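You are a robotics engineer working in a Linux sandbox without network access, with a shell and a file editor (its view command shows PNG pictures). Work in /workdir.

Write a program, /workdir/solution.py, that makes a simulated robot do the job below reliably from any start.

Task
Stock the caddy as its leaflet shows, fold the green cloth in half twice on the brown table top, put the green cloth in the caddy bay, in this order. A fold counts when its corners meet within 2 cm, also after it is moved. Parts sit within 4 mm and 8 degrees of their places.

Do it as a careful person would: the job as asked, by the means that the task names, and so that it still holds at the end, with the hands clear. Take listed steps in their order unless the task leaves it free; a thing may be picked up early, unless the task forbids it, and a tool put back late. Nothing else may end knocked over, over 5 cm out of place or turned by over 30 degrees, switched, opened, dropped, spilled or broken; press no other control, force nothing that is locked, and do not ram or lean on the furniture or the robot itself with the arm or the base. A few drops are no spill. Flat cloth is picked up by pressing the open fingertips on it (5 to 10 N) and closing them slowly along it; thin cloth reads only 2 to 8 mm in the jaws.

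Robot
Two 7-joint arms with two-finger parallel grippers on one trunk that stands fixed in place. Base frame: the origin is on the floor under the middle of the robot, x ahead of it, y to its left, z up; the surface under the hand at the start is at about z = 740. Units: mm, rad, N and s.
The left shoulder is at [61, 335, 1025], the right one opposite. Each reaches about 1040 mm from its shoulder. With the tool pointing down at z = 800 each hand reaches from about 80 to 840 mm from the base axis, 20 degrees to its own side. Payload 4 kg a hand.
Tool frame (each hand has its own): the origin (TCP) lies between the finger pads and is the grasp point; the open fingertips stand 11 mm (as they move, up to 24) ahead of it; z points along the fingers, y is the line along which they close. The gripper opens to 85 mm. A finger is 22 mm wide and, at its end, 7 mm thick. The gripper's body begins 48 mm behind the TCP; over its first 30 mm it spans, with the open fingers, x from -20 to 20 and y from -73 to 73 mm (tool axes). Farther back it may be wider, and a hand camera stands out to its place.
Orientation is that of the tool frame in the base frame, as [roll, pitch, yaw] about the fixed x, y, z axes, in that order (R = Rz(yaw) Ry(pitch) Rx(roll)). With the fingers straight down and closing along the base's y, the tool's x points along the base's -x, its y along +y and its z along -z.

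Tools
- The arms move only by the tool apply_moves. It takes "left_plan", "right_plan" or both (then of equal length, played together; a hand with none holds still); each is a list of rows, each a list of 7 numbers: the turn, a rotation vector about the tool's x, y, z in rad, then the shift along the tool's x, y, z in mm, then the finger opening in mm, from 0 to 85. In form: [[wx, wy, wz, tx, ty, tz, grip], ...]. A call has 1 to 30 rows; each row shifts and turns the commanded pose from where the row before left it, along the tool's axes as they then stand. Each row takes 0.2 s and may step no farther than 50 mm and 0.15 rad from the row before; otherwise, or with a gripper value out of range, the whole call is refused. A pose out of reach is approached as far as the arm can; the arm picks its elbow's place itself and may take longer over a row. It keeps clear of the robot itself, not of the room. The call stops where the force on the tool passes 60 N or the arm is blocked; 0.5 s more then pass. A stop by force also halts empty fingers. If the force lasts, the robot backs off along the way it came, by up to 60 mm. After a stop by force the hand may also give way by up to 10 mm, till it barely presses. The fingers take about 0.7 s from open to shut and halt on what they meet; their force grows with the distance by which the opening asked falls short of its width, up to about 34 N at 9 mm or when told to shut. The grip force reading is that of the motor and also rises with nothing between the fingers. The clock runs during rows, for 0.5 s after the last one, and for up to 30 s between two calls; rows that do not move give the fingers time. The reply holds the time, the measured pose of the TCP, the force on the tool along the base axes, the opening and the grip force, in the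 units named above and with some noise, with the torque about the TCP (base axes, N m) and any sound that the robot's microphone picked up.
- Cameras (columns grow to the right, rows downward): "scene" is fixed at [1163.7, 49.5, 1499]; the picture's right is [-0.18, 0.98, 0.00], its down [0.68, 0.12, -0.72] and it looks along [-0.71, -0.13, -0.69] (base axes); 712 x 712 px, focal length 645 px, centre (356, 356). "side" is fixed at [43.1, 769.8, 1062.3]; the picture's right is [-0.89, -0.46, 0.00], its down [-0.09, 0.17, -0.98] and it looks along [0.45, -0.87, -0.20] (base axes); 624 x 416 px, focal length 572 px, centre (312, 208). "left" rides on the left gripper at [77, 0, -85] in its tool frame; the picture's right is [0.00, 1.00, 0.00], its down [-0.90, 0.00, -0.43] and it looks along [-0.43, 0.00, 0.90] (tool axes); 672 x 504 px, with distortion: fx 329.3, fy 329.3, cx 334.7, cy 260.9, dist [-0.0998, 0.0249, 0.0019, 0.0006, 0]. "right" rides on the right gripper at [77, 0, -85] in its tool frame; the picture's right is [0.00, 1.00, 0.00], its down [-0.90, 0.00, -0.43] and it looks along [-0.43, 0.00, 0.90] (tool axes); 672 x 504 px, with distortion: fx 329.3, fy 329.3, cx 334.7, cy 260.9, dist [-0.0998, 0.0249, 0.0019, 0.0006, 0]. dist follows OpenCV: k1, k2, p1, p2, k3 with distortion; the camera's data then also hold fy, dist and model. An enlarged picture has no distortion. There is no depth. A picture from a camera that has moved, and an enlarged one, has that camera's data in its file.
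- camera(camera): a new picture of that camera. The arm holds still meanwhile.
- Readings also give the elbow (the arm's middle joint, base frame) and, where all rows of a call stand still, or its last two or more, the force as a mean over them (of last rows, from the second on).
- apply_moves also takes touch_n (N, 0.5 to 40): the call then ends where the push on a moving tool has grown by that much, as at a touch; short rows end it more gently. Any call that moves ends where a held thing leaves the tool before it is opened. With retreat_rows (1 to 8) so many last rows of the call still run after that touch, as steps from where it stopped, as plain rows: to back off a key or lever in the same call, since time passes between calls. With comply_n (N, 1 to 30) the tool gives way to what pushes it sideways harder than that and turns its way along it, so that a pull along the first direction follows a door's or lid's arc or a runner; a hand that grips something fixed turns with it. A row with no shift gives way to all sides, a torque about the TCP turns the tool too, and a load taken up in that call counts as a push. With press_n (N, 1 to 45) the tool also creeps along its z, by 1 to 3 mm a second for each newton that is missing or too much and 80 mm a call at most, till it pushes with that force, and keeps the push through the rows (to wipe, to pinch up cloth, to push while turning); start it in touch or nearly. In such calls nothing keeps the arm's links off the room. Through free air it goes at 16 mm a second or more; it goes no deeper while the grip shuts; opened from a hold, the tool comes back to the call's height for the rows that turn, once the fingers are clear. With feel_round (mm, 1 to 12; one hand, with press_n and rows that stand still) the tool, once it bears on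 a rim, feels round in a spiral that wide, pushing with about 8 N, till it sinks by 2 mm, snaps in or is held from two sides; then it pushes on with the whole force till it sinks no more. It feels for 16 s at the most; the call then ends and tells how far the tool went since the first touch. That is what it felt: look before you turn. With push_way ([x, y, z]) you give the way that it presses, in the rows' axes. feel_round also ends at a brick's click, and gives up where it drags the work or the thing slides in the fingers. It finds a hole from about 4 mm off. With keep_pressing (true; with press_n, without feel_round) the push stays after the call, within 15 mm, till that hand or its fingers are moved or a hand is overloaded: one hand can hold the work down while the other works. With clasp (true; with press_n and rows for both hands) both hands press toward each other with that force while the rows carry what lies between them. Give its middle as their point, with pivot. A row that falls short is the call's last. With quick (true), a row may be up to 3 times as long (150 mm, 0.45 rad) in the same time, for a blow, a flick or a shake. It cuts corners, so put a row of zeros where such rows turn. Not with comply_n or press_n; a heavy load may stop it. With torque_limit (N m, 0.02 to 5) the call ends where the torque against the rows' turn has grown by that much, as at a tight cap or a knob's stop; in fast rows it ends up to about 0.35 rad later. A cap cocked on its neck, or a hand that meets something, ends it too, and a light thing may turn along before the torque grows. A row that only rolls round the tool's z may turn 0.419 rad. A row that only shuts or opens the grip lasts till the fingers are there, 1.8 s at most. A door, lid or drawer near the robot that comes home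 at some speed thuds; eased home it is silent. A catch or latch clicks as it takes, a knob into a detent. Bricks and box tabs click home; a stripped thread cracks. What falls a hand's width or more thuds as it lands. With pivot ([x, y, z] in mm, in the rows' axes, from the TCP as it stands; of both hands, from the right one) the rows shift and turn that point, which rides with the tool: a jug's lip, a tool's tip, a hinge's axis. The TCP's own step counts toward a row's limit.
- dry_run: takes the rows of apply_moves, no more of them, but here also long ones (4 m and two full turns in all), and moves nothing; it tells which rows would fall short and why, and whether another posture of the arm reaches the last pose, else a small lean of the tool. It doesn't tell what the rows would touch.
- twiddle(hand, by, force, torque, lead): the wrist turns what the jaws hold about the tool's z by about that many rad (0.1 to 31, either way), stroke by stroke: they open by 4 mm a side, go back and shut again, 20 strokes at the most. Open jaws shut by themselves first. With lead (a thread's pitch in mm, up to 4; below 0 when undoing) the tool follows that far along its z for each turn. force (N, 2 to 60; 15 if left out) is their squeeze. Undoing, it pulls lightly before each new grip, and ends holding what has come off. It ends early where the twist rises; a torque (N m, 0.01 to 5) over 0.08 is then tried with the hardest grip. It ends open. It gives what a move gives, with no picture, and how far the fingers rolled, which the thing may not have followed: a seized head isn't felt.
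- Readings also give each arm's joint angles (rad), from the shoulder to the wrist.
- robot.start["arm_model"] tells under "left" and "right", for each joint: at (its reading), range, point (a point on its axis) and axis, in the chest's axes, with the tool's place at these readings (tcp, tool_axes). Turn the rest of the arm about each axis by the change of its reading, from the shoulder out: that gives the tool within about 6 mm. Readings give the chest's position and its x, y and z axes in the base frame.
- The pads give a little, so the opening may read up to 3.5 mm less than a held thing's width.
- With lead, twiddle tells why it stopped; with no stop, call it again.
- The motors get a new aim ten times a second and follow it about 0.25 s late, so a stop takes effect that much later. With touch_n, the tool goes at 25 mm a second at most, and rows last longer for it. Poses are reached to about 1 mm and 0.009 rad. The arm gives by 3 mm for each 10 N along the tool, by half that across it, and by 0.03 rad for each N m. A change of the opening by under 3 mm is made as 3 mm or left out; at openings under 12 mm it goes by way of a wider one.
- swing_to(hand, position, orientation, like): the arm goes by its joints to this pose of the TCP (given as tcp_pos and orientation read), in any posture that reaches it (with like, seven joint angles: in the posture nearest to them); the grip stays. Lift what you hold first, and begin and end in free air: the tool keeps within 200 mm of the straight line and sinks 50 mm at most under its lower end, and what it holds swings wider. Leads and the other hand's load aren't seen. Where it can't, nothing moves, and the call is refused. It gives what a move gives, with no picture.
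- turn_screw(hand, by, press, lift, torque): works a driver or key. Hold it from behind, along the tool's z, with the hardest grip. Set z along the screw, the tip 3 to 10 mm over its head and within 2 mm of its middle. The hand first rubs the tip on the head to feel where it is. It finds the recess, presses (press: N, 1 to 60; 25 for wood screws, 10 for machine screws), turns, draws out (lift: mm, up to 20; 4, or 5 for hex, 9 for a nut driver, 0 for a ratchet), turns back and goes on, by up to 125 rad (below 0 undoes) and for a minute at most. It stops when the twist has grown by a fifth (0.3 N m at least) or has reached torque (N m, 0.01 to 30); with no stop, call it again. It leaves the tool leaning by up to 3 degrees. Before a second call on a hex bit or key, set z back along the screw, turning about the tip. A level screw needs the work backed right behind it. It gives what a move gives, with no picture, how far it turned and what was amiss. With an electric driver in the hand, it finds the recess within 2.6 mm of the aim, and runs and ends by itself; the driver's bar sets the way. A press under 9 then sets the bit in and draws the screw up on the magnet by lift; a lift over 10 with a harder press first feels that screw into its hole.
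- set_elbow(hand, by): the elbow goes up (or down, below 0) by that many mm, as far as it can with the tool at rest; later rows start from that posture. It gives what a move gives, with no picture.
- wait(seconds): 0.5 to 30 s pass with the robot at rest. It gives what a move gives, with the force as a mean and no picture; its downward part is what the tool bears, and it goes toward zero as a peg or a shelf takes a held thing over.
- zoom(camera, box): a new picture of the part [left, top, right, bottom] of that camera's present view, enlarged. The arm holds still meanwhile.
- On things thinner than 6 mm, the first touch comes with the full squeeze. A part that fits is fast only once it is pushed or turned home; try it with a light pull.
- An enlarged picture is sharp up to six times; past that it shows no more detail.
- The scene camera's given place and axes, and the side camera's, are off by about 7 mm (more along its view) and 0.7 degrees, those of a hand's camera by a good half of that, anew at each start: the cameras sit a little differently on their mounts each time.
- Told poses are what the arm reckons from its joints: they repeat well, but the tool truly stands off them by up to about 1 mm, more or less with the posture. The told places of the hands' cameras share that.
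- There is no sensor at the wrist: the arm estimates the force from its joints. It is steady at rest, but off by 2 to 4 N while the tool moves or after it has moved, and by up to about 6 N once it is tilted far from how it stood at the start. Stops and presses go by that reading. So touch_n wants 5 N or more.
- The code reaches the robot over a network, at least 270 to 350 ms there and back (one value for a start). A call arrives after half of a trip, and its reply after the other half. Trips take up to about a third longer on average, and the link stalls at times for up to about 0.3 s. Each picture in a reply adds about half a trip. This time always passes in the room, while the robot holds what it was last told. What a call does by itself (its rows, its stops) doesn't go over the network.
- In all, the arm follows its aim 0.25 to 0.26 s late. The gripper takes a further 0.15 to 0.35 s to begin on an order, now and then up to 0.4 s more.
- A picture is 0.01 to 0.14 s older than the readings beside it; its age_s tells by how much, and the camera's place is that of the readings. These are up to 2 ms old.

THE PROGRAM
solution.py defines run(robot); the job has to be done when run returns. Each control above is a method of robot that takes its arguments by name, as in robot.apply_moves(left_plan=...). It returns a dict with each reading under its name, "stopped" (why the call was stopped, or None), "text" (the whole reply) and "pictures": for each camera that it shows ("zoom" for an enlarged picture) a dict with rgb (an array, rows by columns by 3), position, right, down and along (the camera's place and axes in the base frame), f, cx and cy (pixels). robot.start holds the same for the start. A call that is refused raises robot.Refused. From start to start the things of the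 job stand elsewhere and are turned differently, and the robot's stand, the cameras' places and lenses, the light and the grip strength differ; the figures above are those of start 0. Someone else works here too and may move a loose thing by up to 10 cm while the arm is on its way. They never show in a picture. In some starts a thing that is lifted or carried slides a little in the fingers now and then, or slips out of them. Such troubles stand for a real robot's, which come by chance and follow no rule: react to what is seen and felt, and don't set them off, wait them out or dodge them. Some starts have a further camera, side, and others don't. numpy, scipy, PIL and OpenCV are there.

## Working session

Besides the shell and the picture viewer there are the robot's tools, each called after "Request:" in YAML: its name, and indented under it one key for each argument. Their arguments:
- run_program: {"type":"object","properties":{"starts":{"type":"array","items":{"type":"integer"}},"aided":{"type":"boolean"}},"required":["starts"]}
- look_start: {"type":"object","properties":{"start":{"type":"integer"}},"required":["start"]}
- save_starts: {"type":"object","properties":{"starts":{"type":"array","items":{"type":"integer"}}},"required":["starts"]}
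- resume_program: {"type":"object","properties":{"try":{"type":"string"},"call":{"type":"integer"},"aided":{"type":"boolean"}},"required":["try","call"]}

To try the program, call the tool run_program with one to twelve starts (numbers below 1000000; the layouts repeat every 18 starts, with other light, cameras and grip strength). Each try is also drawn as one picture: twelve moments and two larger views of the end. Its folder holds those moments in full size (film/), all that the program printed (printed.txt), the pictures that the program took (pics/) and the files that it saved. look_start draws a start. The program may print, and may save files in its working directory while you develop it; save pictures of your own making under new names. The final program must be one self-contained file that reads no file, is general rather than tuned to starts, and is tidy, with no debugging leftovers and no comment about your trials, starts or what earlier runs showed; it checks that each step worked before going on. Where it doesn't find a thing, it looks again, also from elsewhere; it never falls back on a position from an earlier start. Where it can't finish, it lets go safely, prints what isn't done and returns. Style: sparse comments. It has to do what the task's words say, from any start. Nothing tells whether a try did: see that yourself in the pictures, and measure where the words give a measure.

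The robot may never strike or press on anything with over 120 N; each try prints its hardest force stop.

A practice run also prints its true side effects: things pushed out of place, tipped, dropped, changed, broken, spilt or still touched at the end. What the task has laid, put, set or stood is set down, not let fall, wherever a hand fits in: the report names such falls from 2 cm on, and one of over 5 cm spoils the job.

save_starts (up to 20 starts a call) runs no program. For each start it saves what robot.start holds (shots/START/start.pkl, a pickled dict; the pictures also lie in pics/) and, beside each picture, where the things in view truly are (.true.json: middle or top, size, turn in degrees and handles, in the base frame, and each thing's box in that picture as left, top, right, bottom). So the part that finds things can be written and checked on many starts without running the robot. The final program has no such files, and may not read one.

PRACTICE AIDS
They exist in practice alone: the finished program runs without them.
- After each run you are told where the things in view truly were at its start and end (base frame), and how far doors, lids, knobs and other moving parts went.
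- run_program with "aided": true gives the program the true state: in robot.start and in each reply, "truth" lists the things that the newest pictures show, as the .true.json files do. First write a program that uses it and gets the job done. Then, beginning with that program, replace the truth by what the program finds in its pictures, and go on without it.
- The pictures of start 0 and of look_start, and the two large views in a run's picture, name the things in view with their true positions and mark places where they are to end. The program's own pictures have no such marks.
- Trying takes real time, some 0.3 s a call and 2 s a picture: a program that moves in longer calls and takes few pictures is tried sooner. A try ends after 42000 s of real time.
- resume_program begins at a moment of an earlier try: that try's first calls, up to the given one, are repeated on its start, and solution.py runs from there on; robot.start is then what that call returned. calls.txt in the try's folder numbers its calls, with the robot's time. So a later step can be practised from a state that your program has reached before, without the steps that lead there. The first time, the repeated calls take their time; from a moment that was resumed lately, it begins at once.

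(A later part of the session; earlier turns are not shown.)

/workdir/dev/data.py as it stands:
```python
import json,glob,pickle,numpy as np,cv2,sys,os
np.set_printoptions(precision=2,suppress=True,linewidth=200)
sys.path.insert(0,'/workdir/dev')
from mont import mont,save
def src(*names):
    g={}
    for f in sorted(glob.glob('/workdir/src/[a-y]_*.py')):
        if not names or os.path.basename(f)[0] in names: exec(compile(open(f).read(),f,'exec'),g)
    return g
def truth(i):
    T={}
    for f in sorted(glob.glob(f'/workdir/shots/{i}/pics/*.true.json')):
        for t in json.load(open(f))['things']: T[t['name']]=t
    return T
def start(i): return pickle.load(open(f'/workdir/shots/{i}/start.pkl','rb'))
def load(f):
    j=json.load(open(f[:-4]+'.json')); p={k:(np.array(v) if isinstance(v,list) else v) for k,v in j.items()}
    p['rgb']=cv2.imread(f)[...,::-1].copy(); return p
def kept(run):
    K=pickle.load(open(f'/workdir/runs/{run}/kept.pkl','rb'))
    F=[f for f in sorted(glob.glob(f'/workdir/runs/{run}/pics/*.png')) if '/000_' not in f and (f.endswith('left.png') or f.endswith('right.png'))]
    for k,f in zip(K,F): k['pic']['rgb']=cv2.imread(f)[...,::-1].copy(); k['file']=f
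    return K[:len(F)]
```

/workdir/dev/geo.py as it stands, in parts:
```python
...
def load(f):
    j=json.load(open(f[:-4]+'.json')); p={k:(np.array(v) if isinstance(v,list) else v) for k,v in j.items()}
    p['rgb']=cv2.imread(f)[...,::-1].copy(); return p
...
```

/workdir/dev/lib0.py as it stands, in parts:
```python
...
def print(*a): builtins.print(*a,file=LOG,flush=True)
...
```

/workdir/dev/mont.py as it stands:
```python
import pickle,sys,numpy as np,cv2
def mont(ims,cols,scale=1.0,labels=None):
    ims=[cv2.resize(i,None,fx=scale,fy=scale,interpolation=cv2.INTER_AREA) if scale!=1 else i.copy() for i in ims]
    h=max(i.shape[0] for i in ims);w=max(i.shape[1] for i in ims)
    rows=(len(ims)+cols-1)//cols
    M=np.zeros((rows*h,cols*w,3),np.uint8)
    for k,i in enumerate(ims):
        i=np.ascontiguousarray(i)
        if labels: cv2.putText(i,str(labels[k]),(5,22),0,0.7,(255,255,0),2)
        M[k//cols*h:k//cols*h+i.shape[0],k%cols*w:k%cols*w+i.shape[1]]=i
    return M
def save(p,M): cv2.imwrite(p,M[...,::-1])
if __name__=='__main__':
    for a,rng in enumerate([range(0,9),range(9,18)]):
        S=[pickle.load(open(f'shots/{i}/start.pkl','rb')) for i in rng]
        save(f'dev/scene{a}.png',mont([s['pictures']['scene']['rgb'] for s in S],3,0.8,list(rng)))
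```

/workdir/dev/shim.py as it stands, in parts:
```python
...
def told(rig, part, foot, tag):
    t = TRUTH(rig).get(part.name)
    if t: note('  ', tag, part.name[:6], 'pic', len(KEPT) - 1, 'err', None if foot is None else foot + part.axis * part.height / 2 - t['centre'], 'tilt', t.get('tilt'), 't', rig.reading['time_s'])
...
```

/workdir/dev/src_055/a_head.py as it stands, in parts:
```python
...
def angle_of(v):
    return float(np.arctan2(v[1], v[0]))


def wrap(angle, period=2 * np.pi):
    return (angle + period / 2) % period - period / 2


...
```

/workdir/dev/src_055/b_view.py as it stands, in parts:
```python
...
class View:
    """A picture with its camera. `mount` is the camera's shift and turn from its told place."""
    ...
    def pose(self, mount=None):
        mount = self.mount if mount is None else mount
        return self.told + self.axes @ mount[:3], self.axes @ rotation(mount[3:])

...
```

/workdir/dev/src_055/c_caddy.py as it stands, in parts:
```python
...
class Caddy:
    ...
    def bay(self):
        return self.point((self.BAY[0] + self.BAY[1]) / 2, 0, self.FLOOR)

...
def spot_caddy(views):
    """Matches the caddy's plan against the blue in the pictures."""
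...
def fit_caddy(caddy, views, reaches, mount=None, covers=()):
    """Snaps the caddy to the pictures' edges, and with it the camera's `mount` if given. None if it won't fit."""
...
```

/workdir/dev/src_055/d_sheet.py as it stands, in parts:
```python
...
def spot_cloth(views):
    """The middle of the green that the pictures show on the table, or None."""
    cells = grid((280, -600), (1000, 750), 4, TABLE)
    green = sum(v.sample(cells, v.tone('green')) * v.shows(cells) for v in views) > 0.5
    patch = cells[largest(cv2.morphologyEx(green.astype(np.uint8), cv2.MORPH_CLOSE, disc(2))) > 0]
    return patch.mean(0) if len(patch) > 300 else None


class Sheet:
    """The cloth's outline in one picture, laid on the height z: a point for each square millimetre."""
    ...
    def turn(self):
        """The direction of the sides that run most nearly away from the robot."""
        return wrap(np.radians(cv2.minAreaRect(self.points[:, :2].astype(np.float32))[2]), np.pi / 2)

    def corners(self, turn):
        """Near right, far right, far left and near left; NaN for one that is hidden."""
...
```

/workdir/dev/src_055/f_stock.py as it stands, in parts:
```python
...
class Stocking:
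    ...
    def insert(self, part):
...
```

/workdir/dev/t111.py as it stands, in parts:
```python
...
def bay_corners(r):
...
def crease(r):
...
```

View /workdir/dev/b.png

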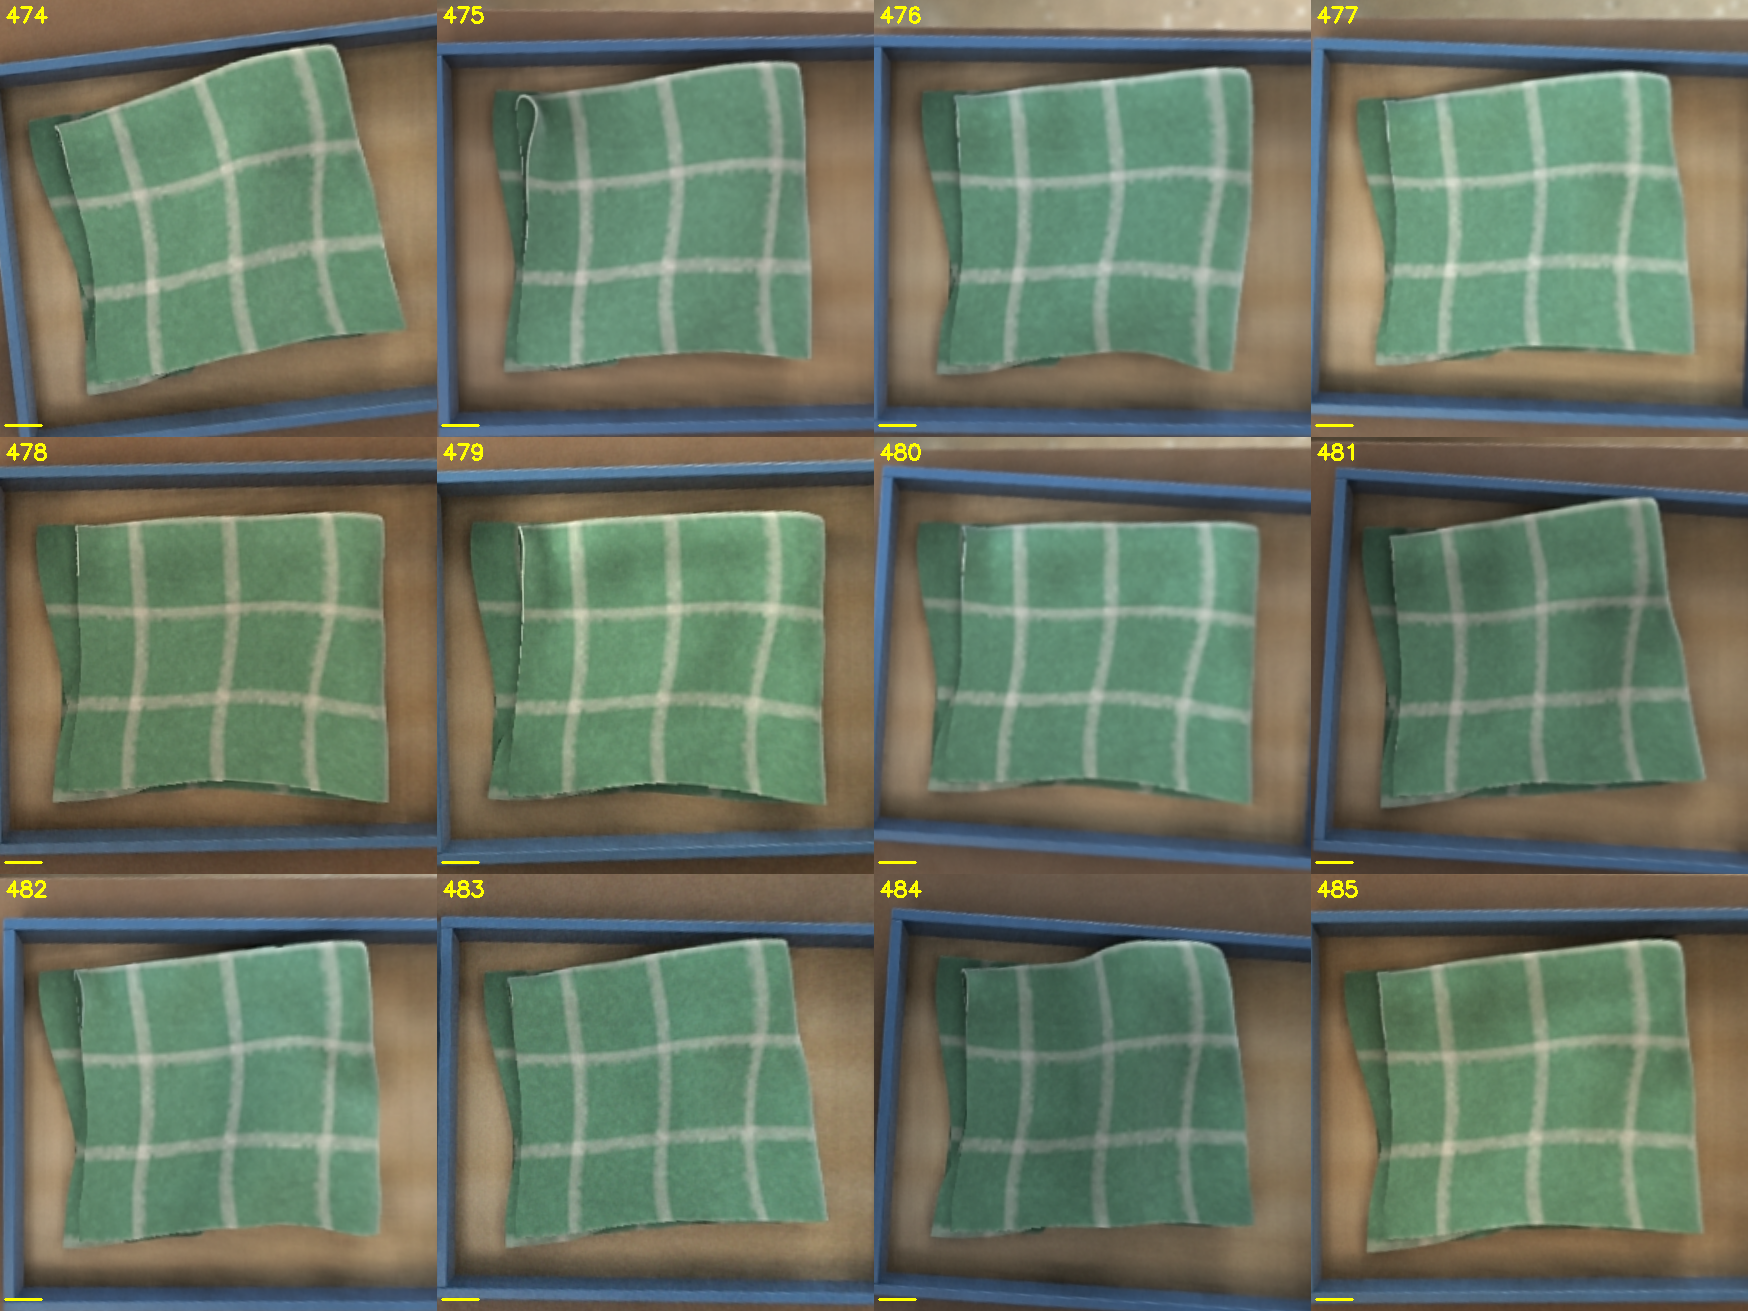

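View /workdir/dev/a.png

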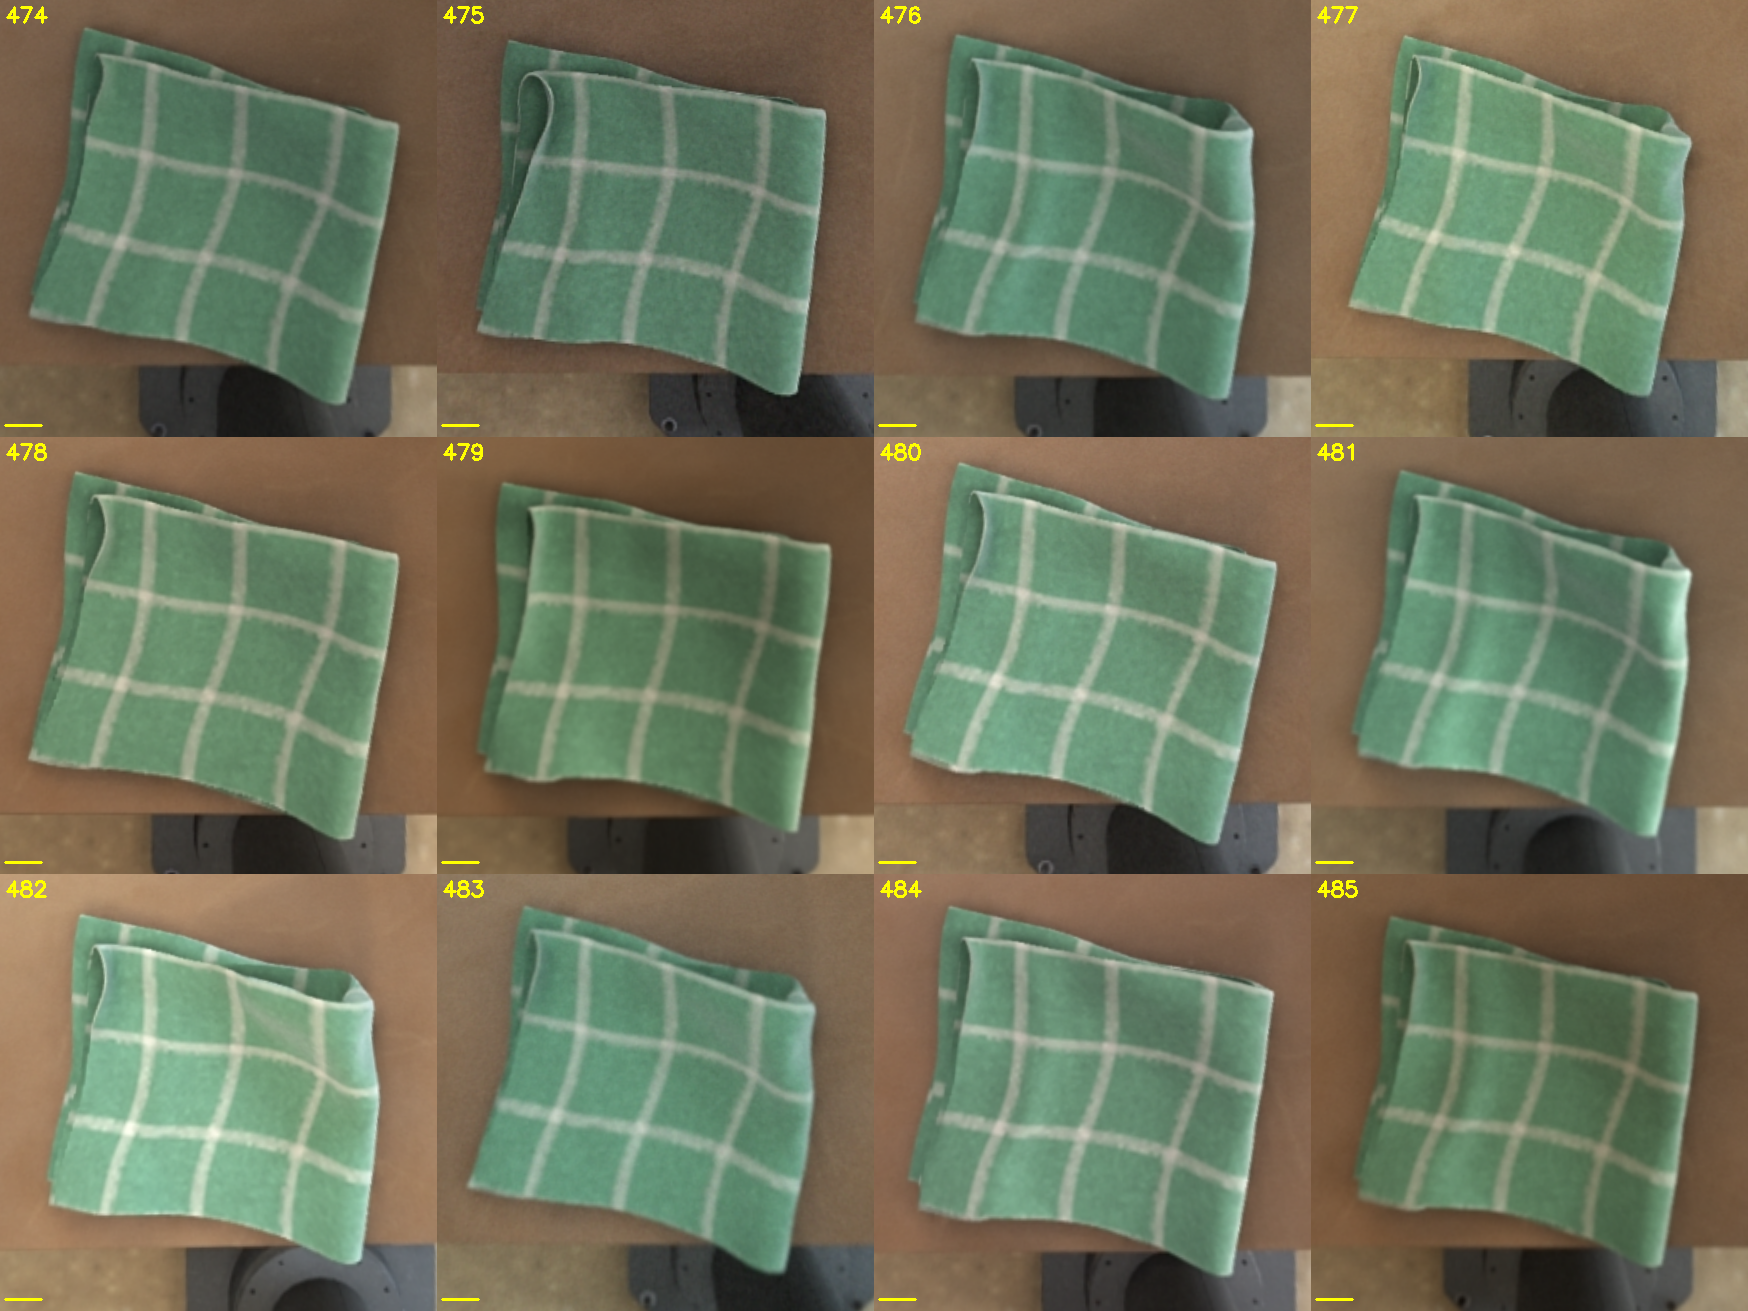

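```bash
cd /workdir; cat > dev/t112.py <<'E'
import sys,re,ast,itertools; sys.path.insert(0,'dev')
from t111 import *
def last_pile(r):
    for f in sorted(glob.glob(r+'/pics/*left.png'))[::-1]:
        v=View(load(f),None,85); p=spot_cloth([v])
        if p is None or v.told[2]<1030: continue
        return Sheet(v,p,744)
R=[]
for r in sorted(sum((glob.glob(f'runs/{a}_*') for a in sys.argv[1:]),[])):
    v,M,c,a,out,gp,q=crease(r); B=bay_corners(r)
    f=lambda p:np.array([-p@out,p@a]); u,s=f(B[:2].mean(0)-B[2:].mean(0)); res=gp-(20.9-.8*s+.7*u)
    cad=spot_caddy([v]); cad=fit_caddy(cad,[v],(14,8,4,3)) or cad
    ct=wrap(cad.pose[2],np.pi)
    S=last_pile(r); C=S.corners(0)
    over=[load(f) for f in sorted(glob.glob(r+'/pics/*right.png'))[-2:-1]][0]
    skew=wrap(angle_of(np.array(over['position'])*0+np.array(over['right']))-ct-np.pi/2,np.pi)
    row=[res,gp,57.3*wrap(angle_of(a)-ct),57.3*ct,57.3*S.turn(),57.3*(angle_of(C[2]-C[3])),57.3*(angle_of(C[2]-C[1])-np.pi/2),57.3*angle_of(C[1]-C[0]),*(c-cad.bay)[:2],cad.bay[0],C[3][1],57.3*np.arcsin(max(C[3][1]-40-170,cad.bay[0]-610,0)/334)]
    R.append([int(r[-3:]),int(r[-3:])%18]+row)
R=np.array(R); np.save('dev/t112.npy',R)
print('start lay   res    gap   rot   caddy  turn  left  crease right   cx    cy    bayx  c3y   skew')
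for row in R[np.argsort(R[:,2])]: print('%4d %2d '%tuple(row[:2]),' '.join('%6.1f'%x for x in row[2:]))
print(np.corrcoef(R[:,2:].T)[[0,2]].round(2))
E
python3 dev/t112.py 052 053 054 055
```

```text
start lay   res    gap   rot   caddy  turn  left  crease right   cx    cy    bayx  c3y   skew
 489  3    -7.3   11.0   10.7    9.1    0.0    5.4   -1.9    9.9  117.5  -59.6  553.3  273.2   10.9
 508  4    -7.1   13.2   13.6    0.0    0.5    6.3   -1.2   10.4   97.4  -71.6  555.1  155.3    0.0
 474  6    -6.7   12.8   12.8    6.9   -1.1    5.6   -0.9    6.8  112.4  -65.8  558.8  186.7    0.0
 481 13    -6.1   12.8   13.3   -2.5    0.4    5.3   -1.4   10.6  101.4  -80.3  643.1  164.9    5.7
 438  6    -5.6    9.2   13.9    6.9    0.0    6.2   -1.3   11.2  121.4  -59.5  513.8  184.8    0.0
 483 15    -5.5   11.2   11.1    0.0    0.0    4.0   -1.4   10.2   95.6  -75.8  547.1  271.0   10.5
 477  9    -5.0   13.0   12.3   -2.5    0.0    3.1   -2.5    8.4   85.4  -74.1  651.1  210.0    7.1
 484 16    -4.5   13.0   11.7   -3.9    0.5    7.1    0.2    7.3   98.0  -89.8  604.3  229.5    3.3
 491  5    -3.5   10.8    8.5   -2.5    0.0    6.0   -1.1    8.6   82.8  -87.0  655.1  315.5   18.4
 499 13    -3.4   15.0    9.9   -2.9    0.0    6.0   -0.5    7.3  106.4  -82.4  632.3  160.8    3.8
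 449 17    -3.2   14.0   12.1    0.0    0.0    5.6   -1.2    8.3  108.9  -76.0  579.1  161.4    0.0
 497 11    -3.2   10.0   15.5    0.0    0.0    2.3   -1.5   10.7   99.4  -73.0  587.1  180.0    0.0
 501 15    -2.7   14.5    6.7    0.0    0.0    5.6   -1.2    6.6   87.3  -74.2  539.1  265.7    9.6
 507  3    -1.9   15.8    5.7    8.1    0.0    4.6   -0.9   11.2  116.2  -61.5  547.6  273.5   11.0
 493  7    -1.8   11.0   11.0    1.5    0.0    1.7   -1.2    7.7  102.1  -71.7  575.3  313.3   18.0
 509  5    -1.7   15.5   10.0   -5.9    0.0    6.4   -1.2    7.6   91.3  -84.6  650.9  307.7   17.0
 451  1    -1.4   18.2    2.9    3.4    0.0    6.8    0.5    5.7   93.9  -67.9  663.0  319.2   19.1
 486  0    -1.0   16.2    7.3    0.1    0.0    4.6   -0.9    6.8  107.3  -75.2  605.8  223.0    2.2
 435  3    -0.8   18.2    6.3    7.5   -0.6    5.8   -0.8    7.1  117.0  -59.5  630.8  303.6   16.3
 450  0    -0.4   20.8   10.5    0.0   -0.6    7.5   -0.5    7.2  109.6  -75.3  607.1  212.5    0.4
 504  0    -0.2   20.0    4.1    0.0    0.0    5.1   -0.1    5.9  101.8  -74.3  611.1  205.4    0.2
 503 17    -0.1   16.0    5.1    0.0    0.0    5.4   -0.9    6.8   95.7  -76.4  591.1  153.5    0.0
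 485 17     0.1   17.0    7.9    0.0    0.0    4.8   -1.4    5.0  103.8  -74.2  583.1  156.7    0.0
 505  1     0.3   21.2    1.2    3.4   -1.2    5.5   -1.0    4.2   90.4  -69.4  655.0  315.4   18.4
 492  6     0.3   14.5   10.1    6.9    0.0    3.1   -1.0   10.9  102.0  -60.6  558.8  184.6    0.0
 478 10     0.5   20.2    2.0    1.1    0.0    6.6    0.3    6.6  104.6  -73.6  586.7  205.0    0.0
 498 12     0.9   22.8    0.0   -2.5    0.0    6.5   -0.6    7.0   87.1  -82.9  639.1  206.6    5.0
 475  7     0.9   19.2   10.0    0.0    0.6    7.5    0.4    7.6   96.6  -78.5  579.1  295.8   14.9
 476  8     1.0   16.8    5.6    0.0    0.0    5.0   -1.4    9.5  100.3  -82.2  599.1  184.2    0.0
 488  2     1.2   18.2    2.0   -3.5    0.0    4.3   -1.4    6.1   95.0  -85.7  526.4  195.4    0.0
 490  4     1.3   19.2    0.0    0.0    0.0    5.2    0.2    6.0   85.2  -77.6  551.1  166.3    0.0
 457  7     1.3   17.8    4.9    0.0    0.0    5.1   -1.4    8.5   95.4  -80.2  575.1  308.1   17.1
 506  2     1.5   18.2    8.1   -4.7    0.0    4.1   -1.4    7.3   96.3  -79.0  525.0  198.7    0.0
 480 12     2.1   23.8    3.1   -2.5   -0.6    6.5   -0.5    5.5   88.2  -76.8  631.1  214.8    3.6
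 500 14     2.2   21.8    5.2    0.2    0.0    6.4   -1.2    6.6  105.1  -76.4  702.1  248.6   16.0
 434  2     2.2   20.5    7.0   -4.7   -0.6    6.3   -1.2    6.9   98.9  -80.1  585.0  189.7    0.0
 502 16     2.4   23.2    7.4   -3.6    0.0    6.5   -0.4    5.6  107.8  -79.4  605.7  227.3    3.0
 441  9     3.5   21.8    7.6    0.0    0.4    6.6   -0.2    5.8  101.2  -77.3  643.1  199.8    5.7
 487  1     3.6   28.8    1.9    3.4   -1.5    5.5   -1.4    1.9  102.8  -68.3  651.0  315.1   18.3
 494  8     3.8   18.0    4.7    0.0    0.4    4.7   -0.5    7.9   98.9  -73.0  595.1  193.2    0.0
 482 14     4.3   20.8    9.5    0.0    1.0    6.8   -0.8   10.5  108.8  -80.0  711.1  252.4   17.6
 479 11     4.3   26.8    3.3    0.0   -1.2    5.7   -1.4    3.7  100.7  -74.8  595.1  153.6    0.0
 496 10     4.5   16.8    7.1    0.0   -1.3    0.5   -2.2    3.4   96.7  -71.7  591.1  213.9    0.7
 495  9     4.5   21.5   11.6   -2.5   -1.0    1.6   -2.5    5.6   89.6  -82.0  647.1  208.6    6.4
 447 15     5.0   20.5   -0.4  -11.6    0.0    7.2   -1.4    7.7   84.5  -97.5  565.6  258.5    8.4
 446 14     5.2   19.5   -1.7    0.0    0.0    6.0   -2.5    6.5  105.1  -94.1  759.1  246.6   26.5
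 455  5     6.8   21.2    5.8   -2.5    0.5    6.9   -0.9   12.5   85.8  -84.0  659.1  310.9   17.6
 436  4    10.4   29.8   -1.7    0.0    0.0    5.5   -1.4    4.8   97.1  -82.5  487.1  155.0    0.0
[[ 1.    0.82 -0.67 -0.3  -0.13  0.03 -0.04 -0.42 -0.26 -0.39  0.19  0.02  0.09]
 [-0.67 -0.71  1.    0.14  0.19 -0.24 -0.15  0.52  0.31  0.29 -0.13 -0.13 -0.18]]
```

```bash
cd /workdir; python3 - <<'E'
import sys; sys.path.insert(0,'dev')
from data import *
ims=[];lab=[]
for n in (474,477,481,483,484,478,479,480,476,482):
    r=f'runs/053_start{n}'; F=sorted(glob.glob(r+'/pics/*.png'))[-4:]
    for f in F:
        im=cv2.imread(f)[...,::-1]; ims.append(cv2.resize(im,(400,400 if 'zoom' in f else 300))); lab.append(f'{n} '+os.path.basename(f)[:-4])
save('dev/a.png',mont(ims[:20],4,1,lab[:20])); save('dev/b.png',mont(ims[20:],4,1,lab[20:]))
E
grep -h FLAP runs/053_start4{74,77,81,83,84,78,79,80}/log.txt | grep -v hung
```

```text
FLAP clamp [[41, -1, -26], [36, 3, -23], [39, -10, -14], [33, -3, -17]]
FLAP over [[41, 0, -24], [35, 2, -21], [41, -5, -14], [34, -4, -16]]
FLAP laid [[40, -6, -24], [32, 11, -21], [34, -18, -14], [34, -5, -16]]
FLAP clamp [[41, 4, -20], [38, 5, -17], [35, -6, -13], [31, 0, -16]]
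FLAP over [[42, 3, -21], [36, 3, -17], [37, -2, -12], [32, -1, -16]]
FLAP laid [[42, 3, -21], [34, 10, -16], [37, -4, -12], [32, -1, -16]]
FLAP clamp [[45, -2, -22], [41, 2, -20], [42, -8, -13], [37, -4, -15]]
FLAP over [[45, 1, -24], [39, 3, -19], [44, -6, -14], [38, -2, -17]]
FLAP laid [[44, -3, -25], [37, 10, -19], [38, -19, -14], [37, -6, -16]]
FLAP clamp [[44, 4, -18], [39, 5, -17], [37, -8, -10], [32, 0, -12]]
FLAP over [[43, 2, -19], [38, 3, -16], [38, -2, -9], [33, 0, -13]]
FLAP laid [[43, 3, -20], [39, 4, -16], [37, -10, -10], [34, 0, -13]]
FLAP clamp [[47, -3, -24], [39, 2, -20], [43, -10, -10], [38, -5, -12]]
FLAP over [[48, 0, -21], [38, 2, -18], [45, -8, -10], [39, -4, -12]]
FLAP laid [[48, -2, -20], [37, 2, -19], [38, -19, -10], [38, -8, -12]]
FLAP clamp [[43, -1, -29], [36, 2, -26], [41, -11, -19], [35, -4, -23]]
FLAP over [[43, 1, -31], [37, 2, -25], [42, -10, -20], [36, -4, -24]]
FLAP laid [[41, 0, -31], [35, 2, -26], [38, -17, -19], [35, -7, -23]]
FLAP clamp [[43, -3, -21], [38, 1, -20], [43, -9, -14], [38, -7, -16]]
FLAP over [[44, 6, -19], [37, 6, -19], [45, -11, -13], [38, -7, -15]]
FLAP laid [[42, 8, -20], [33, 11, -18], [40, -18, -13], [39, -6, -15]]
FLAP clamp [[44, -1, -24], [38, 2, -20], [41, -8, -12], [36, -4, -15]]
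FLAP over [[43, 1, -22], [36, 2, -20], [43, -8, -14], [36, -5, -16]]
FLAP laid [[44, -1, -24], [37, 3, -20], [37, -20, -13], [36, -4, -16]]
```

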